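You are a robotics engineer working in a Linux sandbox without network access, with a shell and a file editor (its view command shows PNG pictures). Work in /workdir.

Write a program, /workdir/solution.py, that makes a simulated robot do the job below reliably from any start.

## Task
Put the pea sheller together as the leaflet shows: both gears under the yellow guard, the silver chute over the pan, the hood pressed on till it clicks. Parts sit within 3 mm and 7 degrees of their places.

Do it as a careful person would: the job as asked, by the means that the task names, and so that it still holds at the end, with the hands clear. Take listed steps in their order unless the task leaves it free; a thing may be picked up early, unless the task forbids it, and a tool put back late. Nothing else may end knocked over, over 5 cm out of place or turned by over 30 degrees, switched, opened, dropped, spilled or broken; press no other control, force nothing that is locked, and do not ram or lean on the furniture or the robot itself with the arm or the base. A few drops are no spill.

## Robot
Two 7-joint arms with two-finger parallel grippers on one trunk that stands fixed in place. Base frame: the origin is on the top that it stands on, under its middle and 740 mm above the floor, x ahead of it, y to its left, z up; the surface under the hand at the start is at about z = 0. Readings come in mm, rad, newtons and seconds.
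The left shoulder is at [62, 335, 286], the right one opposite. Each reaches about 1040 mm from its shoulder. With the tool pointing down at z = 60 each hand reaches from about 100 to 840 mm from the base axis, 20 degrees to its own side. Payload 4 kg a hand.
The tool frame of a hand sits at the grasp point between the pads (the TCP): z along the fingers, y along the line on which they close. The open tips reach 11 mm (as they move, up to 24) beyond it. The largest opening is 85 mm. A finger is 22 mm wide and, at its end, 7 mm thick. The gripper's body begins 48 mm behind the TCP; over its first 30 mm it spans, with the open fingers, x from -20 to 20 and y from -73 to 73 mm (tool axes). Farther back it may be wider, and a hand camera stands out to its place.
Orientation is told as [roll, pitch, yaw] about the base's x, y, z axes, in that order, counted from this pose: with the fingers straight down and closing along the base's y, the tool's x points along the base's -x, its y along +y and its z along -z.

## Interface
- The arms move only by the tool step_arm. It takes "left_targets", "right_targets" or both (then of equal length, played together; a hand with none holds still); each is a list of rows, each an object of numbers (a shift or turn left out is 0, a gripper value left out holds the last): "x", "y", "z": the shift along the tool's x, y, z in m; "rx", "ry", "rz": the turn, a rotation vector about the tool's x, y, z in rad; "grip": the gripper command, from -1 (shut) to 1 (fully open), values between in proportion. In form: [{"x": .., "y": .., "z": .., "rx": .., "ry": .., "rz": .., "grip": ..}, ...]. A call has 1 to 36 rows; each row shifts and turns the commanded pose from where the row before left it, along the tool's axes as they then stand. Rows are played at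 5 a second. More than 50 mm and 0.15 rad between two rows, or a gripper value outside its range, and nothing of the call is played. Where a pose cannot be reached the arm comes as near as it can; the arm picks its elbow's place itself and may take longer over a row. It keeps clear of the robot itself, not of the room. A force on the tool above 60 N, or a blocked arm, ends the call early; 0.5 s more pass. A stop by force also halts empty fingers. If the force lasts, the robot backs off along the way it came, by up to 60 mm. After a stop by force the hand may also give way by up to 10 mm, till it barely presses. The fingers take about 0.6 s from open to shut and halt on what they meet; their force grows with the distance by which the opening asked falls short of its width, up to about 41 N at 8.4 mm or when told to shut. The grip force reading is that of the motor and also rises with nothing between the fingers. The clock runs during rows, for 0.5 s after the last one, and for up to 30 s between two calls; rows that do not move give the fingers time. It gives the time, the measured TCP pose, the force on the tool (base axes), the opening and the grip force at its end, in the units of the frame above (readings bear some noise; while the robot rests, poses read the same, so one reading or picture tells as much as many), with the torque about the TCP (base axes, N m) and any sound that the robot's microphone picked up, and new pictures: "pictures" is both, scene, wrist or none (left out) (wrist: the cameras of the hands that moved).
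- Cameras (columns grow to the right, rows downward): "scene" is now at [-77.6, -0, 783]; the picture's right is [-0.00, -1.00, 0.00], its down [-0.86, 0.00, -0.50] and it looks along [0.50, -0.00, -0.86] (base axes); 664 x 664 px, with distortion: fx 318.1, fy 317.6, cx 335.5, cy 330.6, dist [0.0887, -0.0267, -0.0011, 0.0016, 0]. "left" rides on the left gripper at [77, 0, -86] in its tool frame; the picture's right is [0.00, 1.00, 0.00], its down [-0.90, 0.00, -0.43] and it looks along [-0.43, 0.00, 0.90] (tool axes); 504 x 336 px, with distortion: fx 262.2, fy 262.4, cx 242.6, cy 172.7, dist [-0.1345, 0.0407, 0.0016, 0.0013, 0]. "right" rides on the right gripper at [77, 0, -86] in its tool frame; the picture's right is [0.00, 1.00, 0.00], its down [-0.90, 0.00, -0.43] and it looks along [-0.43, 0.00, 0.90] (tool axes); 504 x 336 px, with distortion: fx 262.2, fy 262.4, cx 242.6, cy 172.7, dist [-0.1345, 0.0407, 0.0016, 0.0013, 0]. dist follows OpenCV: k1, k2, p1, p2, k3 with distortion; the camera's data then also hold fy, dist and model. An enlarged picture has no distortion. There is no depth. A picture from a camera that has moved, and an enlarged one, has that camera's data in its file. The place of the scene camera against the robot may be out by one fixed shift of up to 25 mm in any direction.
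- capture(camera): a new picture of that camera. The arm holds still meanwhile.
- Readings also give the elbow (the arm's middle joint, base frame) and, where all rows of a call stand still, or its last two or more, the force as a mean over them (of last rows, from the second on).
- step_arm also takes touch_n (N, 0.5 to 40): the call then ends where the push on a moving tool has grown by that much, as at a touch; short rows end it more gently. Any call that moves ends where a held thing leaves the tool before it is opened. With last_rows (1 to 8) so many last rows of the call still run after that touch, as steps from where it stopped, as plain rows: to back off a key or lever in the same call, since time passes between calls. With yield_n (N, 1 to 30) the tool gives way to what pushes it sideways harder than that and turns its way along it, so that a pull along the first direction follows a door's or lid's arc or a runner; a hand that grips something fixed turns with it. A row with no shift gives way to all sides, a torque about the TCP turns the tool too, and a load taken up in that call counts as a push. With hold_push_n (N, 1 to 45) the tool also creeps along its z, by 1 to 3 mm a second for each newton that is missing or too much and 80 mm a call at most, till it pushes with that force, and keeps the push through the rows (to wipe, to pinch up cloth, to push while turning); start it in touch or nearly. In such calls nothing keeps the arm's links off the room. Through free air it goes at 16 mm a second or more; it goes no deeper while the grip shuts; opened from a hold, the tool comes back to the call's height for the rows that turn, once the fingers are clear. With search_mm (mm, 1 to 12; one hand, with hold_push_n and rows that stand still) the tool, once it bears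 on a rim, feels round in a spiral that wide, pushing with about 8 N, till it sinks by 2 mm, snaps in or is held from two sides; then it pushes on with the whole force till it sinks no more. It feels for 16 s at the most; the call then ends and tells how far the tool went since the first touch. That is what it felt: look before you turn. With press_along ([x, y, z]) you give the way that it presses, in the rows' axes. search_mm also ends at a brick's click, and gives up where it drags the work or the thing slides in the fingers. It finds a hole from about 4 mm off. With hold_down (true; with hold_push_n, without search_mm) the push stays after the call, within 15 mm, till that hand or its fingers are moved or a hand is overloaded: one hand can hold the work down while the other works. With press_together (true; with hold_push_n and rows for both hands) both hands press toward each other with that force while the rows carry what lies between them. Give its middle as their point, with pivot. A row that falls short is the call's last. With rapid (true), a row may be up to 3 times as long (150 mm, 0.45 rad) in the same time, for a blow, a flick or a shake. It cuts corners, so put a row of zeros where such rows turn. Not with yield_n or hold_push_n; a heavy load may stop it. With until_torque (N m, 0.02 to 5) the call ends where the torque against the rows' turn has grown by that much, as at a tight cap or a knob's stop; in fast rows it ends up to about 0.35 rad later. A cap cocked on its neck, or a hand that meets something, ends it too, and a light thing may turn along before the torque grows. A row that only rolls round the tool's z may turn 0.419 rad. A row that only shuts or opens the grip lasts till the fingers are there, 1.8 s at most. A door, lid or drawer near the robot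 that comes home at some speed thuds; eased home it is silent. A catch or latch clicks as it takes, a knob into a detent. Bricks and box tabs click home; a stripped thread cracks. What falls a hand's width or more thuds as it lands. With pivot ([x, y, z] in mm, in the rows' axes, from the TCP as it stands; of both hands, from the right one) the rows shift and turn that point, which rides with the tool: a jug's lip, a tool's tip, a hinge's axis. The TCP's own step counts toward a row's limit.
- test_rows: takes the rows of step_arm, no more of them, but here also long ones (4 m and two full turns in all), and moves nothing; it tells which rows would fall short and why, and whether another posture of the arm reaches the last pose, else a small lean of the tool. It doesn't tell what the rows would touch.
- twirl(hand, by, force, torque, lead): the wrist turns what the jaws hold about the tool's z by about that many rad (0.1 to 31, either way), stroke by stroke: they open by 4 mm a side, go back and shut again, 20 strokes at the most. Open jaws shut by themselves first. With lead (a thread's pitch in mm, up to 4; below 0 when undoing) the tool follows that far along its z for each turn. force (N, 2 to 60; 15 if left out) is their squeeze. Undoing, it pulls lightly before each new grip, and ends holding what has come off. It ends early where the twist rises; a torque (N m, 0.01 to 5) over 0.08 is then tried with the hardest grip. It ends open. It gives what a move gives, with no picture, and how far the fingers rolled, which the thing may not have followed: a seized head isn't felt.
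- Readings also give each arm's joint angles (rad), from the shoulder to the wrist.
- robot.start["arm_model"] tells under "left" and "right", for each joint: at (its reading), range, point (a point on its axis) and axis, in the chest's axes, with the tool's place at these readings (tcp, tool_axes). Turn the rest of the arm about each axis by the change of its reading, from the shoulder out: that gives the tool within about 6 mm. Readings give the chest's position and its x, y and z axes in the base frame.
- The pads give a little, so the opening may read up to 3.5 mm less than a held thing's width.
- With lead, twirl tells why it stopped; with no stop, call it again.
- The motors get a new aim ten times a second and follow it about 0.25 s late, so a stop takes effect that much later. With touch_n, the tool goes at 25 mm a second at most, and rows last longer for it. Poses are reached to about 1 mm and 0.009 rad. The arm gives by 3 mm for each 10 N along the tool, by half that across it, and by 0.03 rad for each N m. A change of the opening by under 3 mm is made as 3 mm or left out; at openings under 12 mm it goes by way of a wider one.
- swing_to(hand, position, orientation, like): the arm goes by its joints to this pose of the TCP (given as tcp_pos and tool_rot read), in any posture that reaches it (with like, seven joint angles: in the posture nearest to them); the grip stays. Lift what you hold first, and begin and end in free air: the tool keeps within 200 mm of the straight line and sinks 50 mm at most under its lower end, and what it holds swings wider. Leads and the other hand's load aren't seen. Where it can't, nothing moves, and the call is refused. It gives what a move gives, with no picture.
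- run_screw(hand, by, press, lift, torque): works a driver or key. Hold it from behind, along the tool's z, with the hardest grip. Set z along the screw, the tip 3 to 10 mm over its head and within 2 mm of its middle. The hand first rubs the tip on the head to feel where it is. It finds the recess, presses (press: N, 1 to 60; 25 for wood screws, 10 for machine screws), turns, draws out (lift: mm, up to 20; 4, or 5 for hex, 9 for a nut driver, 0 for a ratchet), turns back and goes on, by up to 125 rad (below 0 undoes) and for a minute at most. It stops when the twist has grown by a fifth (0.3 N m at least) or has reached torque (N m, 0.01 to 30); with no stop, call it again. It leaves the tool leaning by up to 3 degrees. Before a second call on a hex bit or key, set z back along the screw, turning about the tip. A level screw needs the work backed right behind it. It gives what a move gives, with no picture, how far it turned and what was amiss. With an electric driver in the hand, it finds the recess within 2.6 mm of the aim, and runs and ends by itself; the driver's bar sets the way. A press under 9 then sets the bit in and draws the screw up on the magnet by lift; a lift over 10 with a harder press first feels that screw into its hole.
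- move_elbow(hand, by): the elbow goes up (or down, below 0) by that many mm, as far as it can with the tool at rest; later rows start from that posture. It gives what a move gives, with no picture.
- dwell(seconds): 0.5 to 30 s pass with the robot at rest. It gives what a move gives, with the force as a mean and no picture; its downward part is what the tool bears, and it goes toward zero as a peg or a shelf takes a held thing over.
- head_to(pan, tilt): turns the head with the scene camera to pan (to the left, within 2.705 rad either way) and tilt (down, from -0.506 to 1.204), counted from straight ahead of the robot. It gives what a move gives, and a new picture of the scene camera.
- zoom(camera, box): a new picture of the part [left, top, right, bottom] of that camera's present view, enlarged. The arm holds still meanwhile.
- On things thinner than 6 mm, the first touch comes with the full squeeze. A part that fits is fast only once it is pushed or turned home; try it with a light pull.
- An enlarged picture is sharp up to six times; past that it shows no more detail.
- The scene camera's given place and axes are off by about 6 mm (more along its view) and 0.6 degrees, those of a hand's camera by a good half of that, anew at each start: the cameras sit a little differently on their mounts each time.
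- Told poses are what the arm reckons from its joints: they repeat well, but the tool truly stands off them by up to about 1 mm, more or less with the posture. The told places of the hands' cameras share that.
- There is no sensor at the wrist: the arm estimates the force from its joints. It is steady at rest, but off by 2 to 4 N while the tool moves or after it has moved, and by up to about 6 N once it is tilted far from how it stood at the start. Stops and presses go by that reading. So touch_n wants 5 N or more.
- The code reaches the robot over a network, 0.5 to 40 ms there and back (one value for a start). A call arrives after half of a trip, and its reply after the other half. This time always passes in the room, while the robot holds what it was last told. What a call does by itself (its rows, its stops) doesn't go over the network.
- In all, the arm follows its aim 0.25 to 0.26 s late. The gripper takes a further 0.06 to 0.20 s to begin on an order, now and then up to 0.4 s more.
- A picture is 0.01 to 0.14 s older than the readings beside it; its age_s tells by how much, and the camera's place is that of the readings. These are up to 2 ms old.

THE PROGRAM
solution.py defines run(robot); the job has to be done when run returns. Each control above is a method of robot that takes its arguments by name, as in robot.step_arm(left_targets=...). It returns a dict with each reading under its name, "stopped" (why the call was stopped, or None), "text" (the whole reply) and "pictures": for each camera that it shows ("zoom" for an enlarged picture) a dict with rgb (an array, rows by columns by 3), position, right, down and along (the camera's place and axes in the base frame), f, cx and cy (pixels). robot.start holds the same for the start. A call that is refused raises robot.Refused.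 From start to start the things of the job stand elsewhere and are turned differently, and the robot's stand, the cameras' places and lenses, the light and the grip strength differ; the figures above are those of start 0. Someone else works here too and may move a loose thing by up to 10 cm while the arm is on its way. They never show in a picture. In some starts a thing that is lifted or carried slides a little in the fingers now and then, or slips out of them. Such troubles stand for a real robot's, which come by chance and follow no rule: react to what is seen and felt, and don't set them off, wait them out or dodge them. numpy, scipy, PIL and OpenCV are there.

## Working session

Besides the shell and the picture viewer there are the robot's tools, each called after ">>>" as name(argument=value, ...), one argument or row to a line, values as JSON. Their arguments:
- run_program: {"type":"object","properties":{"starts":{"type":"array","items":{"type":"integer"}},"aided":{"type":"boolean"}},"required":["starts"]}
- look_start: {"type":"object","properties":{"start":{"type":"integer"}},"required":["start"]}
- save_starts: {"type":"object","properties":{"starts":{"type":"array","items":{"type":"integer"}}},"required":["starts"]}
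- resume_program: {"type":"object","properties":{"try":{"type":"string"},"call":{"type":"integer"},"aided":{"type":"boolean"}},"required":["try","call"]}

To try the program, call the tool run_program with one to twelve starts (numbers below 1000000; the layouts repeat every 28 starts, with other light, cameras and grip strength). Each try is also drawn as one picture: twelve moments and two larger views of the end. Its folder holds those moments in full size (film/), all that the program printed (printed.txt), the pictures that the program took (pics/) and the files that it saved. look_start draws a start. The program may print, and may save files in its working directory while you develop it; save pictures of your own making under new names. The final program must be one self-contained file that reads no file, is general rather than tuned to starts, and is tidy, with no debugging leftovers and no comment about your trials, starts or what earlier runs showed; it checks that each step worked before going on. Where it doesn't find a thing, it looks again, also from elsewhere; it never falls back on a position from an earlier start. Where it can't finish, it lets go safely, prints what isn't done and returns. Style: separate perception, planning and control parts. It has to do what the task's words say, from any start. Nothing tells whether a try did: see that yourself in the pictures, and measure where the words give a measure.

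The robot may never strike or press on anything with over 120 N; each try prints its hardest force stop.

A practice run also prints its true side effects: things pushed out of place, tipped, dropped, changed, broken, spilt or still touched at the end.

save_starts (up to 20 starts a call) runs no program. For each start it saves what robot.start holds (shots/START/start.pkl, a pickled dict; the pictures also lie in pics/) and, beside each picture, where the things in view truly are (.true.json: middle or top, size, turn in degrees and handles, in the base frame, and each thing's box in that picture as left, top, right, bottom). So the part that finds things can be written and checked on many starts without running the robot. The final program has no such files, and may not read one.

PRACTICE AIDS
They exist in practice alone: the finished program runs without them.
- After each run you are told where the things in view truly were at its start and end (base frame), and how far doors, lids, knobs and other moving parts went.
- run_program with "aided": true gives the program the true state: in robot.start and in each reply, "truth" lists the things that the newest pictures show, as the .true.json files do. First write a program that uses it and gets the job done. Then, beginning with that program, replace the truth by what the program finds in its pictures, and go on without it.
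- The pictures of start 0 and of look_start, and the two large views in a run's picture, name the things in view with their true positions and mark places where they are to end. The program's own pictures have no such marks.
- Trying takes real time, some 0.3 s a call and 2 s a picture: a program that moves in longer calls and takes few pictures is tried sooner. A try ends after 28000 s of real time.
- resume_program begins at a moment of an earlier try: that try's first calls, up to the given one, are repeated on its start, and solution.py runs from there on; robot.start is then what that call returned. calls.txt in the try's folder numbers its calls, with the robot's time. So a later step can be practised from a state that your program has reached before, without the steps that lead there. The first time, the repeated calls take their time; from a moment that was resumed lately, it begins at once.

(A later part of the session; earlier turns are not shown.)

```bash
cd /workdir; cat src/60_job.py
```

```text
# =============================================================================================
# The job
# =============================================================================================

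class Setback(Exception):
    """Something went wrong that another attempt may mend."""


class Stuck(Exception):
    """The job can't go on."""


class Mover:
    """Takes the hands from place to place, and notices when that fails."""

    def __init__(self, rig, planner):
        self.rig, self.planner = rig, planner
        self.fall = None        # where a part was last lost from the fingers

    def check_load(self, arm):
        if arm.load and arm.width < arm.load.width - 4.2:
            name, arm.load, self.fall = arm.load.kind.name, None, arm.tool[:3, 3]
            raise Setback(f'the {name} slipped out of the fingers')

    def follow(self, arm, path, stride=47):
        arrived = self.rig.travel(arm, path, stride)
        self.check_load(arm)
        if not arrived:
            raise Setback(f'the {arm.name} hand fell short of where it was sent')

    def try_going(self, arm, goals):
        """Go to the first of these poses to which there is a way; that pose, or None."""
        for goal in goals:
            path = self.planner.route(arm, goal)
            if path:
                self.follow(arm, path)
                return goal
        return None

    def go(self, arm, *goals):
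        """Go to one of these poses, if need be by way of home; that pose."""
        goal = self.try_going(arm, goals)
        if goal is None and not arm.at_home:
            self.park(arm)
            goal = self.try_going(arm, goals)
        if goal is None:
            raise Setback(f'the {arm.name} hand has no clear way')
        return goal

    def park(self, arm):
        if arm.at_home:
            return
        path = self.planner.route(arm, arm.home) or self.planner.way_out(arm) or self.planner.way_back(arm)
        if not path:
            raise Setback(f'the {arm.name} hand has no clear way home')
        self.follow(arm, path)
        if not arm.at_home or np.abs(arm.joints - arm.ready).max() > .6:
            self.rig.settle(arm)
            self.check_load(arm)

    def clear_way_for(self, arm):
        for other in self.rig.arms:
            if other is not arm:
                self.park(other)


class Scout:
    """Finds out where things are, and keeps the bench's record of them true."""

    def __init__(self, mover, cameras, bench):
        self.mover, self.planner, self.arms = mover, mover.planner, mover.rig.arms
        self.cameras, self.bench = cameras, bench
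        self.calibrated = []
        self.mirages = []       # the kind and the place of each sighting that a closer look disproved

    def in_reach(self, points):
        reach = np.min([np.linalg.norm(points[:, :2] - arm.chain.shoulder[:2], axis=1) for arm in self.arms], axis=0)
        return (reach < 1080) & (points[:, 0] > -80)

    def overview(self):
        for arm in self.arms:
            self.mover.park(arm)
        return self.cameras.overview()

    def first_views(self):
        """The table as the head sees it, and then as each hand does from high above."""
        yield self.overview()
        for arm in self.arms:
            self.mover.clear_way_for(arm)
            ahead = np.array([450, .3 * arm.chain.shoulder[1], 0])
            if self.mover.try_going(arm, self.planner.lookouts(arm, ahead, 520, [(1.6, 0), (.4, 0)])) is not None:
                yield self.cameras.all_round(arm)

    def find_frame(self):
        for view in self.first_views():
            self.find_leaflet(view)
            for frame in discover(view, {FRAME: 1}, lambda kind, points: self.in_reach(points)):
                self.bench.frame = Body(FRAME.shape, planar(*frame.pose[:2, 3], yaw_of(frame.pose)))
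                self.bench.ground += footprint(self.bench.frame)
                return True
        raise Setback('the frame is not in sight')

    def find_leaflet(self, view):
        at = discover_leaflet(view, self.in_reach)
        if at is not None:
            self.bench.loose = [thing for thing in self.bench.loose if thing.kind is not LEAFLET]
            self.bench.loose.append(Thing(LEAFLET.shape, planar(*at[:2, 3], yaw_of(at)), 8, LEAFLET))

    def calibrate(self, arm):
        """Look at the frame from all sides, to learn where it is and how the hand's camera sits on its mount."""
        frame, views = self.bench.frame, []
        self.mover.clear_way_for(arm)
        for bearing, tilt in ((.5, 0), (1.6, .3), (2.7, -.2), (3.8, .1)):
            bearings = itertools.product((bearing, bearing - .35, bearing + .35), (tilt, tilt - .3, tilt + .3))
            if self.mover.try_going(arm, self.planner.lookouts(arm, apply(frame.pose, 75 * Z), 290, bearings)) is None:
                continue
            views.append(self.cameras.close_up(arm, [apply(frame.pose, 70 * Z)], 135, but=frame))
            if not self.calibrated and len(views) == 1:
                seen = locate_near(views[0], FRAME, frame.pose, 50)
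                if seen.score < SURE:
                    views.clear()
                    continue
                correction = planar(*seen.pose[:2, 3], yaw_of(seen.pose)) @ inverse(frame.pose)
                for body in self.bench.bodies():
                    body.pose = correction @ body.pose
        spread = (2, 2, .3, .002, .002, .003) if self.calibrated else (6, 6, .3, .002, .002, .03)
        at, error, score = calibrate(views, frame.pose, spread) if len(views) > 1 else (None, None, 0)
        if score < SURE:
            raise Setback(f"the {arm.name} hand's camera could not be checked against the frame")
        self.cameras.errors[arm.name] = self.cameras.errors[arm.name] @ error
        if not self.calibrated:
            frame.pose = at
        arm.correct((frame.pose - at)[:3, 3])
        self.calibrated.append(arm)
        return True

    def correct_overview(self, view):
        """Correct the scene camera's pose by where it shows the frame."""
        frame = self.bench.frame.pose
        view.hiders += self.bench.seated
        seen = locate_near(view, FRAME, frame, 50)
        if seen.score > SURE - .15:
            error = inverse(view.camera) @ frame @ inverse(seen.pose) @ view.camera
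            self.cameras.errors['scene'] = self.cameras.errors['scene'] @ error
            view.camera = view.camera @ error
        view.hiders.append(Body(FRAME.shape, frame, 2))

    def take_stock(self, view):
        """Check the known things against a view, and look in it for those that are missing."""
        fixed, things, claims = view.hiders, list(self.bench.loose), []
        for thing in things:
            view.hiders = fixed + [other for other in things if other is not thing]
            seen = thing.kind is not LEAFLET and refine(view, thing.shape, thing.pose, lying_spread(thing.kind), 3)
            if seen and seen.shown > .6:
                self.bench.loose.remove(thing)
                if seen.score > SURE - .08:
                    claims.append((thing.kind, replace(seen, pose=thing.pose, score=seen.score + .08)))
        view.hiders = fixed + [Body(thing.shape, thing.pose, max(4, thing.blur)) for thing in self.bench.loose]
        for kinds in ((REST,), PARTS):
            self.look_for(view, kinds, claims=[claim for claim in claims if claim[0] in kinds])

    def look_for(self, view, kinds, floor=0.0, **options):
        def allowed(kind, points):
            fooled = sum(np.linalg.norm(points[:, :2] - spot[:2], axis=1) < 25
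                         for other, spot in self.mirages if other is kind)
            return (fooled < 2) & self.in_reach(points) & (self.bench.on_board(points) == (floor > 0))
        for thing in discover(view, {kind: self.bench.missing(kind) for kind in kinds}, allowed, floor, **options):
            self.bench.add(thing.kind, thing.pose)

    def survey(self):
        view = self.overview()
        self.correct_overview(view)
        self.find_leaflet(view)
        self.take_stock(view)
        return view

    def search(self, view, kinds, looks):
        """Find the missing parts of these kinds, lying in any way: in an overview, and then with the hands'
        cameras, first at hidden places and where one fell."""
        grid = np.stack(np.meshgrid(np.arange(0, 1060, 30.), np.arange(-600, 500, 30.), 20.), axis=-1).reshape(-1, 3)
        grid = grid[self.in_reach(grid) & (self.bench.within_table(grid) > -110)]
        grid = grid[[min(body.clearance(point[None]) for body in view.hiders) > 0 for point in grid]]
        need = np.where(view.shows(grid), .1, 1)
        if self.mover.fall is not None:
            need *= .05 + np.exp(-np.sum((grid - self.mover.fall)[:, :2] ** 2, axis=1) / 220 ** 2)
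        for looks_left in range(looks, -1, -1):
            for floor in (0, BOARD_TOP):
                self.look_for(view, kinds, floor, anyhow=True)
            if not any(self.bench.missing(kind) for kind in kinds):
                return
            if looks_left:
                arm, seen = self.go_looking(grid, need)
                need[seen] *= .15
                view = self.cameras.all_round(arm)
                view.hiders += [self.bench.frame, *self.bench.seated]
                self.take_stock(view)
        self.mirages.clear()

    def go_looking(self, grid, need):
        """Take a hand to where it sees the most of the points that need a look; the arm, and those points."""
        options, bodies = [], self.bench.bodies() + [Body(HEAD_POST, np.eye(4))] + [arm.foot for arm in self.arms]
        for arm, target in itertools.product(self.arms, thinned(grid[need > .5 * need.max()], 12)):
            for tool in self.planner.lookouts(arm, target, 330, [(.4, 0), (1.6, 0), (3.1, 0), (3.1, .6)]):
                local = apply(inverse(tool @ arm.mount), grid)
                seen = np.all(np.abs(local[:, :2]) < local[:, 2:] * (.75, .45), axis=1) & (local[:, 2] < 520)
                if self.planner.strain(arm, tool) < np.inf and seen.any():
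                    seen[seen] = in_sight(grid[seen], apply(tool, arm.mount[:3, 3]), bodies)
                    options.append((need[seen].sum(), arm, tool, seen))
        for _, arm, tool, seen in sorted(options, key=lambda option: -option[0]):
            self.mover.clear_way_for(arm)
            if self.mover.try_going(arm, [tool]) is not None:
                return arm, seen
        raise Setback('there is nowhere left to look from')

    def look_closely(self, arm, thing):
        """Find a thing exactly, from a hand that stands before it."""
        kind = thing.kind
        view = self.cameras.close_up(arm, apply(thing.pose, kind.shape.verts), 24, but=thing)
        seen = locate_near(view, kind, thing.pose, 20)
        if seen.score < SURE + .08 or not kind.lies_ready(seen.pose):
            other = locate_lying(view, kind, thing.centre, 24, kind.downs, BOARD_TOP * self.bench.on_board(thing.centre))
            seen = max(seen, other, key=lambda sighting: likelihood(kind, sighting))
        if seen.score < SURE:
            self.bench.loose.remove(thing)
            self.mirages.append((kind, thing.centre))
            raise Setback(f'the {kind.name} is not where it was seen')
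        thing.pose = seen.pose

    def check_grip(self, arm, also=()):
        """See how the part sits in the fingers; the view in which that was seen, with some other points."""
        load = arm.load
        view = self.cameras.close_up(arm, np.vstack([apply(arm.held().pose, load.kind.shape.verts), *also]), 14)
        seen = locate_held(view, load.kind, arm.tool, load.grip)
        if seen.score < SURE - .1:
            raise Setback(f'the {load.kind.name} is not seen in the fingers')
        load.grip = inverse(arm.tool) @ seen.pose
        view.hiders.append(arm.held())
        return view

    def check_aim(self, arm, step):
        """See the held part and its seat in one picture, and correct the arm's reckoning by it."""
        frame = self.bench.frame
        seat = apply(frame.pose, step.seat)
        view = self.check_grip(arm, [seat + 45 * way for way in (X, -X, Y, -Y)])
        view.hiders.remove(frame)
        seen = refine(view, FRAME.shape, frame.pose, (1.5, 1.5, .4, .002, .002, .003), 2.6)
        if seen.shown > .1 and seen.score > SURE * ramp(seen.shown, .05, .3):
            arm.correct(seat - apply(seen.pose, step.seat))

    def face(self, arm, points, but=None):
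        """Take a hand to where its camera sees the most of these points."""
        bodies, bearings = self.bench.bodies(but), itertools.product(np.arange(8) * np.pi / 4, (0, .35, -.35))
        tools = self.planner.lookouts(arm, points.mean(0), 230, bearings)
        self.mover.clear_way_for(arm)
        self.mover.go(arm, *sorted(tools, key=lambda at: -in_sight(points, apply(at, arm.mount[:3, 3]), bodies).sum()))

    def inspect(self, thing):
        """Find a thing and its neighbours exactly, with whichever hand gets a view of them."""
        for arm in sorted(self.arms, key=lambda arm: abs(np.linalg.norm(thing.centre - arm.chain.shoulder) - 600)):
            try:
                self.face(arm, apply(thing.pose, thinned(thing.shape.points, 150)), but=thing)
            except Setback:
                continue
            self.look_closely(arm, thing)
            view = self.cameras.close_up(arm, [thing.centre], ELBOW_ROOM)
            for other in self.bench.loose:
                if other.kind is not LEAFLET and 0 < np.linalg.norm(other.centre - thing.centre) < ELBOW_ROOM:
                    view.hiders.remove(other)
                    seen = locate_near(view, other.kind, other.pose, 10)
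                    other.pose = seen.pose if seen.score > CLEAR else other.pose
                    view.hiders.append(other)
            return

    def check_seat(self, arm, step, felt):
        """Whether a step's part is in its seat; one that is caught above it counts as loose again. If it was
        just 'felt' to go home, the first look is from where the hand is, and that decides what pictures can't."""
        seat, shape = self.bench.seat(step), step.kind.shape
        for from_here in (True, False) if felt else (False,):
            if not from_here:
                self.face(arm, apply(seat, thinned(shape.points, 150)))
            seen = locate_seated(self.cameras.close_up(arm, apply(seat, shape.verts), 20), step.kind, seat)
            home = np.linalg.norm(apply(seen.pose, shape.middle) - apply(seat, shape.middle)) < 4.5
            if home and seen.score > (SURE - .08 if felt else CLEAR - .03):
                break
        else:
            if seen.score > SURE + .15:
                self.bench.add(step.kind, seen.pose)
            if seen.score > SURE + .15 or not felt:
                return False
        self.bench.seated.append(thing_at(step.kind, seat))
        return True

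    def check_still_seated(self, arm, step):
        """Look whether a part that only stands in a low rim has been knocked out of it."""
        thing = self.bench.sitter(step)
        self.face(arm, apply(thing.pose, thinned(thing.shape.points, 150)), but=thing)
        view = self.cameras.close_up(arm, apply(thing.pose, thing.shape.verts), 35, but=thing)
        seen = locate_knocked(view, thing.kind, thing.pose)
        askew = gap_between(seen.pose, thing.pose) > 3 or angle_between(seen.pose, thing.pose) > .06
        if askew and seen.score > SURE + .05:
            self.bench.unseat(step, seen.pose)
        elif seen.score < SURE - .1 and seen.shown > .4:
            self.bench.seated.remove(thing)


class Job:
    """Handles the parts, step by step."""

    def __init__(self, robot):
        self.rig = Rig(robot)
        self.arms = self.rig.arms
        self.bench = Bench(self.arms)
        self.planner = Planner(self.arms, self.bench, self.rig.reaches)
        self.mover = Mover(self.rig, self.planner)
        self.scout = Scout(self.mover, Cameras(self.rig, self.bench), self.bench)
        self.carriers = {}      # for each step, the arm that last set out for its seat
        self.checked_fall = None

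    def approach(self, plan, things):
        """Bring a hand before one of these things and find it exactly; how 'plan' goes on from there, if at all."""
        for _ in range(4):
            transfer = plan(things)
            if transfer is None:
                return None
            arm, things = transfer.arm, [transfer.thing]
            self.mover.clear_way_for(arm)
            self.rig.open_to(arm, transfer.opening)
            self.mover.follow(arm, transfer.path)
            self.scout.look_closely(arm, transfer.thing)
            transfer = plan(things)
            if transfer and transfer.arm is arm and len(transfer.path) == 1:
                return transfer
        return None

    def next_move(self, step):
        """Stand ready to take a step's part or, if it can't be come at, to take a neighbour out of its way."""
        known, plan = self.bench.known(step.kind), functools.partial(self.planner.transfer, step)
        things = [thing for thing in known if self.bench.on_board(thing.centre)] or known
        transfer = self.approach(plan, things)
        if not transfer:
            self.scout.inspect(things[0])
            transfer = self.approach(plan, things)
        if not transfer:
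            neighbours = [other for other in self.bench.loose if other is not things[0] and other.kind in PARTS
                          and np.linalg.norm(other.centre - things[0].centre) < ELBOW_ROOM + other.shape.radius / 2]
            transfer = self.approach(functools.partial(self.planner.clearing, things[0]), neighbours)
        if not transfer:
            raise Setback(f'there is no way to take the {step.kind.name}')
        return transfer

    def pick(self, transfer):
        arm, thing, grasp = transfer.arm, transfer.thing, transfer.grasp
        tool, width = thing.pose @ grasp.closing, grasp.pinch.width
        self.rig.open_to(arm, transfer.opening)
        self.mover.follow(arm, [backed(tool, LOOK_BACK - 15)], 30)
        if not self.rig.feel(arm, tool, 5, 8):
            self.rig.travel(arm, [backed(tool, LOOK_BACK)], 15)
            raise Setback(f'the fingers touched something at the {thing.kind.name}')
        self.rig.set_jaws(arm, max(width - thing.kind.squeeze, .3))
        if not width - 4 < arm.width < width + 2.5:
            self.rig.set_jaws(arm, transfer.opening)
            self.rig.travel(arm, [backed(tool, LOOK_BACK)], 15)
            raise Setback(f'the fingers did not close on the {thing.kind.name}')
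        self.bench.take(thing)
        arm.load = Load(thing.kind, inverse(grasp.held), width)
        self.mover.follow(arm, [shifted(arm.tool, shift) for shift in transfer.lift], 10)

    def release(self, arm, spare, *retreat):
        """Open by that much, and go through these poses."""
        self.rig.set_jaws(arm, arm.load.width + spare)
        arm.load = None
        self.rig.travel(arm, list(retreat), 20)

    def lay_down(self, arm, spot):
        kind = arm.load.kind
        self.mover.go(arm, shifted(spot.release @ inverse(arm.load.grip), 25 * Z))
        with contextlib.suppress(Setback):
            self.scout.check_grip(arm)
        tool = spot.release @ inverse(arm.load.grip)
        if angle_between(tool, arm.tool) < .5 and height_of(tool, arm.load.width) > -5:
            self.mover.follow(arm, [shifted(tool, 15 * Z)], 20)
        lowest = min(apply(arm.held().pose, kind.shape.verts)[:, 2].min() + 1, height_of(arm.tool, arm.load.width) - 1)
        self.rig.feel(arm, shifted(arm.tool, -Z * lowest), 3, 7)
        self.mover.check_load(arm)
        self.release(arm, 20, backed(arm.tool, 30), shifted(backed(arm.tool, 30), 35 * Z))
        self.bench.add(kind, spot.rest)

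    def put_back(self, arm):
        """Lay down what the hand holds, wherever there is room."""
        spot = self.planner.way_down(arm)
        if not spot:
            self.mover.park(arm)
            spot = self.planner.way_down(arm)
        if not spot:
            raise Setback(f'there is no room to lay the {arm.load.kind.name} down')
        self.lay_down(arm, spot)

    def line_up(self, arm, step):
        """Hold the part right over its seat; the tool's pose when the part is seated."""
        hover = Z * (step.mouth + HOVER - step.seat[2])
        for _ in range(5):
            self.scout.check_aim(arm, step)
            held = inverse(arm.load.grip)
            target = min(self.planner.seat_poses(step), key=lambda at: angle_between(at @ held, arm.tool))
            if step.kind in (CRANK, PLAIN):
                roll = rotvec_of((target @ held)[:3, :3] @ arm.tool[:3, :3].T) @ target[:3, 0]
                target = target @ pose(rotation=turn(-X * roll))
            tool = target @ held
            if not self.planner.can_seat(arm, step, target, held, arm.load.width, 0):
                raise Setback(f'the {step.kind.name} sits badly in the fingers')
            if gap_between(shifted(tool, hover), arm.tool) < 5 and angle_between(tool, arm.tool) < .07:
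                return tool
            self.mover.go(arm, shifted(tool, hover))
        raise Setback(f"the {step.kind.name} won't keep still in the fingers")

    def lower(self, arm, step, tool):
        """Lower the part by feel; whether it got down to its seat."""
        def short():
            self.mover.check_load(arm)
            return arm.tool[2, 3] - tool[2, 3] - step.drop > 2.5
        self.rig.feel(arm, shifted(tool, Z * (step.drop or -1)), 3.5, 11)
        for _ in range(2):
            if short() and not step.drop:
                self.rig.probe(arm)
        return not short()

    def insert(self, arm, step, target):
        depth = step.mouth - step.seat[2]
        self.mover.go(arm, shifted(target @ inverse(arm.load.grip), Z * (depth + HOVER)))
        for offset in ((0, 0), (0, 0), (1.2, 0), (-1.2, 0)):
            tool = shifted(self.line_up(arm, step), self.bench.frame.pose[:3, :2] @ offset)
            self.mover.follow(arm, [shifted(tool, Z * (depth + 4))], 8)
            if self.lower(arm, step, tool):
                return self.release(arm, 8, shifted(arm.tool, 15 * Z), shifted(arm.tool, max(depth + 35, 60) * Z))
            self.mover.follow(arm, [shifted(arm.tool, Z * (depth + HOVER - (arm.tool - tool)[2, 3]))], 10)
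        raise Setback(f"the {step.kind.name} doesn't go down into its seat")

    def place(self, step):
        """Take a part to its seat, or to a better place on the table; whether it is then seated."""
        carrier = self.carriers.get(step)
        if carrier and self.bench.missing(step.kind) and self.scout.check_seat(carrier, step, False):
            return True
        if self.bench.missing(step.kind):
            self.scout.search(self.scout.survey(), [step.kind], 10)
        if not self.bench.known(step.kind):
            raise Setback(f'no {step.kind.name} is to be found')
        transfer = self.next_move(step)
        self.pick(transfer)
        if transfer.laying:
            self.lay_down(transfer.arm, transfer.laying)
            return False
        self.carriers[step], self.rig.heard = transfer.arm, ''
        self.insert(transfer.arm, step, transfer.target)
        if not self.scout.check_seat(transfer.arm, step, True):
            raise Setback(f'the {step.kind.name} is caught above its seat')
        return True

    def press_home(self, step):
        """Press on the hood's handle with shut fingertips, harder and harder, until it clicks."""
        arm, frame = min(self.arms, key=lambda arm: arm.at_home), self.bench.frame.pose
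        top = apply(frame, step.seat + Z * (HOOD.shape.hi[2] + tip_reach(0)))
        tools = [pose(top + 25 * Z, frame[:3, :3] @ turn(Z * k * np.pi / 2) @ TOOL_DOWN) for k in range(4)]
        self.rig.set_jaws(arm, 0)
        above = self.mover.go(arm, *sorted(tools, key=lambda tool: abs(spin_between(arm.tool, tool))))
        self.rig.feel(arm, shifted(above, -28 * Z), 3, 6)
        if abs(arm.tool[2, 3] - top[2]) < 4:
            for newtons in (15, 25, 35, 45):
                if not self.rig.heard_click():
                    self.rig.press(arm, newtons)
            if not self.rig.heard_click():
                self.rig.play(arm, between(arm.aim, shifted(arm.aim, -4.5 * Z), 1))
        self.rig.travel(arm, [shifted(arm.tool, 85 * Z)], 15)
        self.rig.set_jaws(arm, 50)
        if not self.rig.heard_click():
            self.bench.unseat(step, self.bench.seat(step))
            raise Setback('the hood did not click')

    def attempt(self, step):
        """Make one move toward doing a step, or an earlier one that has come undone; whether all these are done."""
        undone = [other for other in STEPS[:STEPS.index(step) + 1] if not self.bench.sitter(other)]
        if undone and not (self.place(undone[0]) and len(undone) == 1):
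            return False
        if step.kind is HOOD and not self.rig.heard_click():
            self.press_home(step)
        return True

    def recover(self):
        for arm in self.arms:
            if arm.load:
                self.put_back(arm)
        if self.mover.fall is not None and self.mover.fall is not self.checked_fall:
            self.checked_fall, arm = self.mover.fall, min(self.arms, key=lambda arm: arm.at_home)
            for step in STEPS:
                thing = self.bench.sitter(step)
                if thing and step.kind in (PAN, GUARD) and np.linalg.norm((thing.centre - self.mover.fall)[:2]) < 220:
                    self.scout.check_still_seated(arm, step)
        if self.scout.calibrated:
            self.scout.survey()

    def persist(self, tries, action, *arguments):
        """Repeat an action until it says that it is done, recovering from setbacks."""
        trouble = None
        for _ in range(tries):
            try:
                if trouble:
                    self.recover()
                trouble = None
                if action(*arguments):
                    return
            except Setback as setback:
                print(f'Setback: {setback}.')
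                trouble = setback
        raise Stuck(trouble or 'it takes too many moves')

    def prepare(self):
        self.persist(2, self.scout.find_frame)
        for arm in self.arms:
            self.persist(3, self.scout.calibrate, arm)
        with contextlib.suppress(Setback):
            self.scout.search(self.scout.survey(), PARTS, 4)

    def fit(self, step):
        self.persist(12, self.attempt, step)

    def wind_up(self):
        """Lay down whatever is still held, and take the hands away."""
        for arm in sorted(self.arms, key=lambda arm: arm.at_home):
            for _ in range(3):
                with contextlib.suppress(Setback):
                    if arm.load:
                        self.put_back(arm)
                    self.mover.park(arm)


def run(robot):
    job, steps = Job(robot), list(STEPS)
    try:
        job.prepare()
        while steps:
            job.fit(steps[0])
            steps.pop(0)
    except Stuck as trouble:
        print(f'Stopped, as {trouble}. Not in place:', ', '.join(step.kind.name for step in steps))
    job.wind_up()
    if not steps:
        print('The pea sheller is put together, and its hood has clicked.')
```

```bash
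cd /workdir; cat src/30_perception.py
```

```text
# =============================================================================================
# Perception: finding the drawings in pictures
# =============================================================================================

SURE = .5       # the score from which a sighting counts
CLEAR = .63     # and from which there is no need to look for a better one


def ramp(value, zero, one):
    return np.clip((value - zero) / (one - zero), 0, 1)


def hues_of(rgb):
    """Logarithms of red against green, of blue against green and of the brightness."""
    red, green, blue = np.moveaxis(rgb.astype(np.float32) + 4, -1, 0)
    return np.log(np.array([red / green, blue / green, (red + green + blue) / 3]))


def quartered(image):
    return cv2.resize(image, None, fx=1 / 4, fy=1 / 4, interpolation=cv2.INTER_AREA)


def grey(red, blue):
    return ramp(np.abs(red), .3, .18) * ramp(np.abs(blue + .04), .34, .22)


PAINTS = {
    'red': lambda red, blue, light: ramp(red, .2, .45) * ramp(red + blue, -.05, .2),
    'green': lambda red, blue, light: ramp(red, .06, -.06) * ramp(blue + .2 * red, .02, -.08),
    'yellow': lambda red, blue, light: ramp(blue, -.12, -.3) * ramp(red, -.08, .03) * ramp(red, .8, .6)
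    * ramp(light, -1.5, -1),
    'wood': lambda red, blue, light: ramp(blue, -.1, -.22) * ramp(red, -.02, .08) * ramp(red, .7, .5),
    'white': lambda red, blue, light: grey(red, blue) * ramp(light, -1.1, -.6),
    'silver': lambda red, blue, light: grey(red, blue),
    'shade': lambda red, blue, light: np.ones_like(light),
    'black': lambda red, blue, light: grey(red, blue) * ramp(light, -.1, -.45),
}


class View:
    """A picture without distortion, the camera that took it, and the known bodies in it."""

    def __init__(self, rgb, f, middle, camera, hiders=(), light=None):
        self.rgb, self.f, self.middle, self.camera = rgb, f, np.array(middle, float), camera
        self.hiders = list(hiders)
        self.light = np.median(hues_of(rgb[::8, ::8])[2]) if light is None else light
        self._paints = {}

    @property
    def eye(self):
        return self.camera[:3, 3]

    def pixels(self, points):
        local = apply(inverse(self.camera), points)
        return local[..., :2] / np.maximum(local[..., 2:], 1) * self.f + self.middle

    def points_at(self, pixels, on, normal=Z):
        """Where the pixels' rays meet the plane through the point 'on'."""
        rays = np.insert((pixels - self.middle) / self.f, 2, 1, axis=-1) @ self.camera[:3, :3].T
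        return self.eye + rays * np.abs(((on - self.eye) @ normal) / (rays @ normal))[..., None]

    def grain(self, point):
        """Millimetres per pixel at a point."""
        return apply(inverse(self.camera), point)[2] / self.f

    def crop(self, point, radius, grain):
        """The view round a point, resampled to that many millimetres per pixel."""
        scale, half = self.grain(point) / grain, int(radius / grain)
        shift = half - self.pixels(point) * scale
        source = cv2.GaussianBlur(self.rgb, (0, 0), .45 / scale) if scale < .7 else self.rgb
        rgb = cv2.warpAffine(source, np.c_[np.eye(2) * scale, shift], (2 * half + 1,) * 2,
                             borderMode=cv2.BORDER_REPLICATE)
        return View(rgb, self.f * scale, self.middle * scale + shift, self.camera, self.hiders, self.light)

    def shows(self, points):
        """Which points lie in the picture with nothing before them."""
        pixels = self.pixels(points)
        shown = np.all((pixels > 2) & (pixels < np.array(self.rgb.shape[1::-1]) - 3), axis=1)
        return shown & in_sight(points, self.eye, self.hiders)

    def tones(self):
        return cv2.GaussianBlur((255 * (self.rgb / 255) ** .7).astype(np.float32), (0, 0), .8)

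    def hues(self):
        return hues_of(cv2.GaussianBlur(self.rgb, (0, 0), 1))

    def paint(self, name):
        """How well each pixel goes with a colour."""
        if name not in self._paints:
            self._paints[name] = PAINTS[name](self.hues[0], self.hues[1], self.hues[2] - self.light)
        return self._paints[name]

    def slopes(self):
        return [cv2.Sobel(self.tones, cv2.CV_32F, *order) / 8 for order in ((1, 0), (0, 1))]

    def texture(self):
        """The products xx, yy and xy of the sharp edges' unit normals, at a quarter of the size."""
        right, down = self.slopes
        products = np.stack([np.sum(a * b, axis=2) for a, b in ((right, right), (down, down), (right, down))], axis=2)
        power = products[..., :1] + products[..., 1:2] + 1e-6
        return quartered(products / power * ramp(np.sqrt(power), 5, 14))

    def strokes(self):
        """For eight directions, how surely an edge that faces that way runs through or near each pixel."""
        right, down = self.slopes
        maps = []
        for angle in np.arange(8) * np.pi / 8:
            c, s = np.float32(np.cos(angle)), np.float32(np.sin(angle))
            across, along = np.linalg.norm(c * right + s * down, axis=2), np.linalg.norm(c * down - s * right, axis=2)
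            line = np.zeros((3, 3), np.uint8)
            line[1 + round(s), 1 + round(c)] = line[1 - round(s), 1 - round(c)] = 1
            ridge = ramp(across - along, 1, 6) * (across >= cv2.dilate(across, line))
            maps.append(np.maximum.reduce([weight * cv2.dilate(ridge, np.ones((size, size), np.uint8))
                                           for size, weight in ((1, 1), (3, .75), (5, .25))]))
        return np.array(maps)


def in_sight(points, eye, bodies):
    """Which points none of the bodies hides from the eye."""
    shown = np.ones(len(points), bool)
    rays = points - eye
    for body in bodies:
        nearest = np.clip(rays @ (body.centre - eye) / np.sum(rays * rays, axis=1), 0, 1)
        test = shown & (np.linalg.norm(eye + rays * nearest[:, None] - body.centre, axis=1) < body.shape.radius)
        if test.any():
            shown[test] = ~body.hides(points[test], eye, body.blur)
    return shown


def outline(view, shape, at, most):
    """The edge points of a shape that a view shows, their pixels, the directions across the edges there,
    and what share they are of all that face the camera."""
    points, tangents = shape.edges_seen(apply(inverse(at), view.eye), most)
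    shown = view.shows(apply(at, points))
    pixels = view.pixels(apply(at, points[shown]))
    along = unit(view.pixels(apply(at, points[shown] + .5 * tangents[shown])) - pixels)
    return points[shown], pixels, along[:, ::-1] * (-1, 1), shown.sum() / max(len(shown), 1)


def painted(view, shape, at, most):
    """For each colour of a shape, the pixels at which a view should show it."""
    points, paints = shape.skin_seen(apply(inverse(at), view.eye), most)
    points = apply(at, points)
    shown = view.shows(points)
    pixels = np.round(view.pixels(points)).astype(int)
    groups = {name: pixels[shown & (paints == name)] for name in shape.paints}
    return {name: group for name, group in groups.items() if len(group) > 3}


def nearest_edges(view, pixels, across, reach):
    """How far across each pixel the best edge within reach lies, and how clear it is."""
    steps = np.arange(-reach - 2, reach + 3)
    lines = pixels[:, None] + across[:, None] * steps[:, None]
    profile = 0
    for side in range(-2, 3):
        at = (lines + side * across[:, None, ::-1] * (1, -1)).astype(np.float32)
        profile += cv2.remap(view.tones, at[..., 0], at[..., 1], cv2.INTER_LINEAR, borderMode=cv2.BORDER_REPLICATE) / 5
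    slope = np.linalg.norm(profile[:, 2:] - profile[:, :-2], axis=2) / 2
    middle = slope[:, 1:-1]
    peaks = (middle >= slope[:, :-2]) & (middle > slope[:, 2:]) & (middle > 2)
    merit = peaks * np.sqrt(middle) * np.exp(-.5 * (steps[2:-2] / (.6 * reach)) ** 2)
    rows, best = np.arange(len(pixels)), merit.argmax(axis=1)
    before, peak, after = (slope[rows, best + k] for k in range(3))
    offsets = steps[2:-2][best] + .5 * (before - after) / np.minimum(before - 2 * peak + after, -1e-6)
    found = merit[rows, best] > 0
    return np.where(found, offsets, 0), found * np.minimum(peak / 8, 1)


def adjust(shape, views, placing, spread, reaches, start=0):
    """The unknowns x that best lay the shape, at the pose placing(x, view), onto the edges in all views.
    The unknowns are expected near zero, within their spread."""
    spread = np.array(spread, float)
    x = np.zeros(len(spread)) + start
    for reach in reaches:
        matches, weights, scales = [], [], []
        for view in views:
            at = placing(x, view)
            points, pixels, across, _ = outline(view, shape, at, 900)
            if len(points):
                span = max(2, int(reach / view.grain(apply(at, shape.middle))))
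                offsets, clearness = nearest_edges(view, pixels, across, span)
                matches.append((view, points, pixels + across * offsets[:, None], across))
                weights.append(clearness)
                scales.append(np.full(len(points), .4 * span))
        if not matches:
            break

        def misses(trial):
            return np.concatenate([np.sum((view.pixels(apply(placing(trial, view), points)) - targets) * across, axis=1)
                                   for view, points, targets, across in matches])
        miss, weights, scales = misses(x), np.concatenate(weights), np.concatenate(scales)
        slopes = np.array([(misses(x + probe / 1000) - miss) * 1000 for probe in np.diag(spread)]).T
        step = np.zeros(len(x))
        for _ in range(6):
            trusted = slopes.T * weights / (1 + ((miss + slopes @ step) / scales) ** 2) ** 2 / 2
            step = np.linalg.solve(trusted @ slopes + np.eye(len(x)), -trusted @ miss - x / spread)
        x = x + step * spread
    return x


@dataclass(eq=False)
class Sighting:
    pose: np.ndarray
    score: float = 0.0
    shown: float = 0.0      # the share of its outline that nothing hides
    colours: int = 0        # how many of its colours could be checked


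def judge(view, shape, at):
    """How well a shape at a pose accounts for what the view shows there."""
    _, pixels, across, shown = outline(view, shape, at, 600)
    spots = painted(view, shape, at, 80)
    colours = [view.paint(name)[spots[name][:, 1], spots[name][:, 0]].mean() for name in spots]
    if len(pixels) < 12 or not colours:
        return Sighting(at)
    slack = np.hypot(.7, .35 / view.grain(apply(at, shape.middle)))
    offsets, clearness = nearest_edges(view, pixels, across, int(2 * slack + 1))
    edges = np.mean(ramp(clearness, .1, .6) * np.exp(-.5 * (offsets / slack) ** 2))
    return Sighting(at, edges * ramp(min(colours), 0, .65) * ramp(shown, .05, .3), shown, len(set(spots) - {'shade'}))


def refine(view, shape, guess, spread, reach, axes=np.eye(3)):
    """Fit a shape that is near a guess; spread bounds the shifts and turns of its middle in the given axes."""
    pivot = pose(apply(guess, shape.middle), axes)
    rest = inverse(pivot) @ guess
    finest = np.clip(2.5 * view.grain(pivot[:3, 3]), .5, reach)
    x = adjust(shape, [view], lambda x, _: pivot @ nudge(x) @ rest, spread, np.geomspace(reach, finest, 6))
    return judge(view, shape, pivot @ nudge(x) @ rest)


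def coarse_grain(shape):
    return max(.75, shape.radius / 40)


def turn_steps(shape, span):
    """Angles up to span either way, close enough together for a search."""
    count = int(np.ceil(span * shape.radius / (2.8 * coarse_grain(shape))))
    return np.arange(-count, count + 1) * span / max(count, 1)


def locate(view, shape, guesses, reach, spread, axes=np.eye(3)):
    """The best sighting of a shape within reach (across and down the picture) of any of the guesses, which
    share about one middle. They are slid in the plane of the first two axes; the best few are then fitted."""
    middle, grain = apply(guesses[0], shape.middle), coarse_grain(shape)
    size = np.linalg.norm(shape.verts - shape.middle, axis=1).max()
    patch = view.crop(middle, 1.3 * size + np.max(reach) + 6 * grain, grain)
    span = (np.ones(2) * reach / grain).astype(int)

    def slide(maps, pixels, *first):
        windows = sliding_window_view(maps, 2 * span[::-1] + 1, axis=(-2, -1))
        column, row = np.clip(np.round(pixels).astype(int) - span, 0, len(patch.rgb) - 2 * span - 1).T
        return windows[(*first, row, column)].sum(axis=0) / (len(pixels) + 4)
    ranked = []
    for guess in guesses:
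        _, pixels, across, _ = outline(patch, shape, guess, 260)
        colours = [slide(patch.paint(name), spots) for name, spots in painted(patch, shape, guess, 40).items()]
        if len(pixels) > 10 and colours:
            facing = np.round(np.arctan2(across[:, 1], across[:, 0]) * 8 / np.pi).astype(int) % 8
            merit = slide(patch.strokes, pixels, facing) * (.3 + np.mean(colours, axis=0))
            shift = np.array(np.unravel_index(merit.argmax(), merit.shape)[::-1]) - span
            start = apply(guess, shape.middle)
            moved = patch.points_at(patch.pixels(start) + shift, start, axes[:, 2]) - start
            ranked.append((merit.max(), shifted(guess, moved)))
    ranked.sort(key=lambda entry: -entry[0])
    best, tried = Sighting(guesses[0]), []
    for merit, guess in ranked:
        if len(tried) == 4 or merit < max(.3, .82 * ranked[0][0]):
            break
        if all(angle_between(guess, other) > .2 or gap_between(guess, other) > 3 * grain for other in tried):
            tried.append(guess)
            best = max(best, refine(view, shape, guess, spread, 2.8 * grain, axes), key=lambda seen: seen.score)
    return best


def lying_spread(kind):
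    """How far a thing may be off its resting pose: rollers may lean on something, and the frame is first seen
    by a camera whose height is still in doubt."""
    if kind is FRAME:
        return 15, 15, 15, .0003, .0003, .2
    return (10, 10, 4, .06, .06, .2) if kind in (PLAIN, CRANK) else (10, 10, .5, .005, .005, .2)


def grounded(view, kind, seen):
    """A sighting, slid along the line of sight onto the table or the board if it all but rests there."""
    down, twin = kind.down_of(seen.pose)
    middle = apply(seen.pose, kind.shape.middle)
    level = turned_about(seen.pose, middle, rotvec_of(rotation_between(twin[:3, :3] @ down, -Z)))
    lift = min(np.array([0, BOARD_TOP]) - apply(level, kind.shape.verts)[:, 2].min(), key=abs)
    if kind is FRAME or abs(lift) > 5 or angle_between(level, seen.pose) > .09:
        return seen
    ray = middle - view.eye
    level = shifted(level, ray * lift / ray[2])
    return replace(seen, pose=level) if judge(view, kind.shape, level).score > seen.score - .2 else seen


def likelihood(kind, seen):
    """What speaks for a sighting against others: a good fit, of much of a big thing, that lies in a usual way."""
    fullness = .15 * seen.colours + .3 * seen.shown + .2 * np.log(kind.shape.radius / 40)
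    return seen.score * (.6 + fullness) - .14 * (not kind.lies_ready(seen.pose))


def likeliest(view, kind, sightings):
    return grounded(view, kind, max(sightings, key=functools.partial(likelihood, kind)))


def locate_lying(view, kind, point, reach, downs, floor):
    """Look for a kind of thing near a point, lying any way round with one of these sides down."""
    sightings = []
    for _, group in itertools.groupby(downs, lambda down: tuple(down) if kind.readiness(down) > .99 else None):
        guesses = []
        for down in group:
            alike = sum(down @ twin[:3, :3] @ down > .99 for twin in kind.twins)
            middle = view.points_at(view.pixels(point), apply(kind.resting(down, 0, 0, 0, floor), kind.shape.middle))
            guesses += [kind.resting(down, *middle[:2], yaw, floor)
                        for yaw in turn_steps(kind.shape, np.pi / alike)[1:]]
        sightings.append(locate(view, kind.shape, guesses, reach, lying_spread(kind)))
    return likeliest(view, kind, sightings)


def blobs(view, kind, floor, allowed, most):
    """Points over a floor where the view shows unexplained corners in a kind's colour, the likeliest first."""
    shape = kind.shape
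    height = apply(kind.resting(kind.downs[0], 0, 0, 0, floor), shape.middle)
    grain = view.grain(view.points_at(np.array(view.rgb.shape[1::-1]) / 2, height))
    size = min(shape.step * np.sqrt(shape.paints[shape.paint].sum()), 1.2 * shape.radius) / grain / 4
    colour, texture = quartered(view.paint(shape.paint)), view.texture
    rows, columns = np.nonzero(cv2.dilate(texture.sum(axis=2), np.ones((9, 9), np.uint8)) > .05)
    points = view.points_at(np.c_[columns, rows] * 4 + 1.5, Z * (floor + 3))
    free = np.zeros_like(colour)
    free[rows, columns] = allowed(points) & in_sight(points, view.eye, view.hiders)
    xx, yy, xy = np.moveaxis(cv2.GaussianBlur(texture * free[..., None], (0, 0), size / 2), -1, 0)
    corners = np.maximum(xx + yy - np.hypot(xx - yy, 2 * xy), 0)
    likely = np.sqrt(corners * size) * cv2.GaussianBlur(colour * free, (0, 0), size / 2.5)
    peaks = (likely >= cv2.dilate(likely, np.ones((int(size) | 3,) * 2, np.uint8))) & (likely > .12)
    rows, columns = np.nonzero(peaks)
    order = np.argsort(-likely[rows, columns])[:most]
    return view.points_at(np.c_[columns, rows][order] * 4 + 1.5, height)


def overlap(view, *pair):
    """Whether two bodies would take up much the same place in a view."""
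    return any(other.hides(2 * apply(one.pose, thinned(one.shape.skin, 150)) - view.eye, view.eye, 2).mean() > .5
               for one, other in (pair, pair[::-1]))


def discover(view, wanted, allowed, floor=0.0, anyhow=False, claims=()):
    """The wanted things that a view shows, up to so many of each kind, lying as they usually do or 'anyhow'.
    Where several kinds fit one thing the fullest fit has it; 'claims' are earlier sightings that compete for it."""
    wanted, claims, hiders, tried, found = dict(wanted), list(claims), view.hiders, [], []

    def scan(kind):
        downs = [down for down in kind.downs if anyhow or kind.readiness(down) > .99]
        for point in blobs(view, kind, floor, functools.partial(allowed, kind), wanted[kind] + 5):
            if sum(other is kind and seen.score > CLEAR and seen.shown > .75 for other, seen in claims) >= wanted[kind]:
                return
            if all(other is not kind or np.linalg.norm(point - spot) > 6 for other, spot in tried):
                tried.append((kind, point))
                claims.append((kind, locate_lying(view, kind, point, 7 + .45 * kind.shape.radius, downs, floor)))

    for least in (CLEAR, CLEAR, SURE, SURE):
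        for kind in wanted:
            if wanted[kind] > sum(other is kind and seen.score > least for other, seen in claims):
                scan(kind)
        for kind, seen in sorted(claims, key=lambda claim: -likelihood(*claim)):
            thing = Thing(kind.shape, seen.pose, 3, kind)
            if wanted[kind] > 0 and seen.score + .05 * seen.colours > least + .05:
                claims.remove((kind, seen))
                if not any(overlap(view, thing, other) for other in found):
                    wanted[kind] -= 1
                    found.append(thing)
        view.hiders = hiders + found
    return found


def discover_leaflet(view, allowed):
    """The leaflet's pose, or None. Its sheet is found as a patch of printed paper, and then fitted by its border."""
    blank = cv2.morphologyEx(cv2.blur(view.rgb, (3, 3)), cv2.MORPH_CLOSE, np.ones((35, 35), np.uint8))
    red, blue, light = hues_of(quartered(blank))
    ink = cv2.GaussianBlur(ramp(light - hues_of(quartered(view.rgb))[2], .05, .15), (0, 0), 4)
    bright = ramp(light - np.percentile(light, 99), -.4, -.2) * ramp(light - view.light, .1, .3)
    paper = np.pad(grey(red, blue) * bright * ramp(ink, .03, .15), 1)
    corners = LEAFLET.shape.prisms[0].verts[[0, 1, 4]]
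    across, up = (grid.reshape(-1, 1) for grid in np.meshgrid(*[np.linspace(-.06, 1.06, 10)] * 2))
    sheet = corners[0] + across * (corners[2] - corners[0]) + up * (corners[1] - corners[0])
    inside = ((np.abs(across - .5) < .5) & (np.abs(up - .5) < .5))[:, 0]
    weights = np.where(inside, 1 / inside.sum(), -1 / (~inside).sum())

    def paper_at(points):
        column, row = np.moveaxis(np.clip(view.pixels(points) / 4 + 1, 0, np.array(paper.shape[::-1]) - 1), -1, 0)
        return paper[row.astype(int), column.astype(int)]
    spots = np.stack(np.meshgrid(np.arange(0, 1100, 15.), np.arange(-800, 800, 15.), 0.), axis=-1).reshape(-1, 3)
    spots = spots[allowed(spots) & (paper_at(spots + Z * sheet[:, 2].mean()) > .3)]
    if not len(spots):
        return None
    yaws = np.arange(90) * np.pi / 45
    merits = np.array([paper_at(spots[:, None] + apply(planar(0, 0, yaw), sheet)) @ weights for yaw in yaws])
    if merits.max() < .6:
        return None
    yaw, spot = np.unravel_index(merits.argmax(), merits.shape)
    blank = View(blank, view.f, view.middle, view.camera, view.hiders, view.light)
    return refine(blank, LEAFLET.shape, planar(*spots[spot, :2], yaws[yaw]), (15, 15, .1, 3e-4, 3e-4, .05), 14).pose


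def lookalikes(kind, at):
    """The pose, and those that a poor view may have taken for it."""
    if kind is GUARD:
        return [at, at @ pose(kind.shape.centre) @ HALF_TURN @ pose(-kind.shape.centre)]
    if kind is CRANK:
        return [at, at @ pose(rotation=turn(X * (np.pi + np.sign(at[2, 1]) * .164)))]
    return [at]


def turned_about(at, point, rotvec):
    return pose(point, turn(rotvec)) @ pose(-point) @ at


def locate_near(view, kind, at, reach):
    """Look for a lying thing that was last seen at a pose."""
    middle = apply(at, kind.shape.middle)
    guesses = [[turned_about(alike, middle, Z * yaw) for yaw in turn_steps(kind.shape, .3)]
               for alike in lookalikes(kind, at)]
    return likeliest(view, kind, [locate(view, kind.shape, group, reach, lying_spread(kind)) for group in guesses])


def locate_held(view, kind, tool, grip):
    """Look for a part between the pads, where it may have slid or swung since it was at 'grip' in the tool's axes."""
    axes, pads = tool[:3, :3], apply(tool, 16 * Z)
    alikes = lookalikes(kind, tool @ grip) if kind is GUARD else [tool @ grip]

    def within(swing, slides):
        guesses = [shifted(turned_about(alike, pads, axes[:, 1] * angle), axes[:, 2] * slide)
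                   for alike in alikes for angle in turn_steps(kind.shape, swing) for slide in slides]
        return locate(view, kind.shape, guesses, (1.5, 4 + 14 * swing), (3, .4, 3, .015, .1, .015), axes)
    still = refine(view, kind.shape, tool @ grip, (3, .4, 3, .015, .03, .015), 2, axes)
    near, far = within(.07, (0, 2)), within(.45, (0, -3, 3, 6, 9))
    return max(near, far, still, key=lambda seen: seen.score - .02 * (seen is not near)
               - .3 * min(angle_between(seen.pose, alike) for alike in alikes))


def locate_seated(view, kind, seat):
    """Look for a part at its seat or, if it isn't plainly there, caught above it. A crank may still be swinging."""
    shape = PLAIN.shape if kind is CRANK else kind.shape
    spread = (1, 1, 1, .02, .02, .02)
    home = refine(view, shape, seat, spread, 2)
    caught = locate(view, shape, [shifted(seat, Z * height) for height in range(4, 65, 4)], 3, spread)
    return caught if caught.score > home.score + .15 else home


def locate_knocked(view, kind, seat):
    """Look for a part at its seat or, if it isn't plainly there, riding up on the seat's rim."""
    home, middle = refine(view, kind.shape, seat, (1, 1, 1, .02, .02, .02), 2), apply(seat, kind.shape.middle)
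    tilts = itertools.product((-.2, -.1, 0, .1, .2), repeat=3)
    guesses = [shifted(turned_about(seat, middle, tilt), 4 * Z) for tilt in tilts]
    knocked = locate(view, kind.shape, guesses, 15, (5, 5, 4, .1, .1, .1))
    return knocked if knocked.score > home.score + .08 else home


def calibrate(views, frame, spread):
    """The frame's pose, and the hand camera's error on its mount, from that camera's views of the frame."""
    spread, corners = np.r_[spread, 3.5, 3.5, 3.5, .008, .008, .008], thinned(FRAME.shape.verts, 20)
    rough = [(view, locate_near(view, FRAME, frame, 18)) for view in views]

    def placing(x, view):
        return view.camera @ inverse(nudge(x[6:])) @ inverse(view.camera) @ frame @ nudge(x[:6])

    def misses(x):
        gaps = [view.pixels(apply(placing(x, view), corners)) - view.pixels(apply(seen.pose, corners))
                for view, seen in rough if seen.score > SURE]
        return np.r_[np.ravel(gaps) / 3, x / spread]
    start = least_squares(misses, np.zeros(12), x_scale=spread).x
    x = adjust(FRAME.shape, views, placing, spread, (3, 2.5, 2, 1.5, 1, 1, .7), start)
    score = np.mean([judge(view, FRAME.shape, placing(x, view)).score for view in views])
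    return frame @ nudge(x[:6]), nudge(x[6:]), score


def stitched(tiles):
    """One view from enlarged pictures that a camera took from one place."""
    f = max(tile.f for tile in tiles)
    corners = [(np.array([(0, 0), tile.rgb.shape[1::-1]]) - tile.middle) * f / tile.f for tile in tiles]
    lo, hi = np.min(corners, axis=(0, 1)), np.max(corners, axis=(0, 1))
    rgb = np.zeros((*(hi - lo).astype(int)[::-1], 3), np.uint8)
    for tile in tiles:
        scale = f / tile.f
        cv2.warpAffine(tile.rgb, np.c_[np.eye(2) * scale, -lo - scale * tile.middle], rgb.shape[1::-1], rgb,
                       cv2.INTER_CUBIC, cv2.BORDER_TRANSPARENT)
    return View(rgb, f, -lo, tiles[0].camera, tiles[0].hiders)
```

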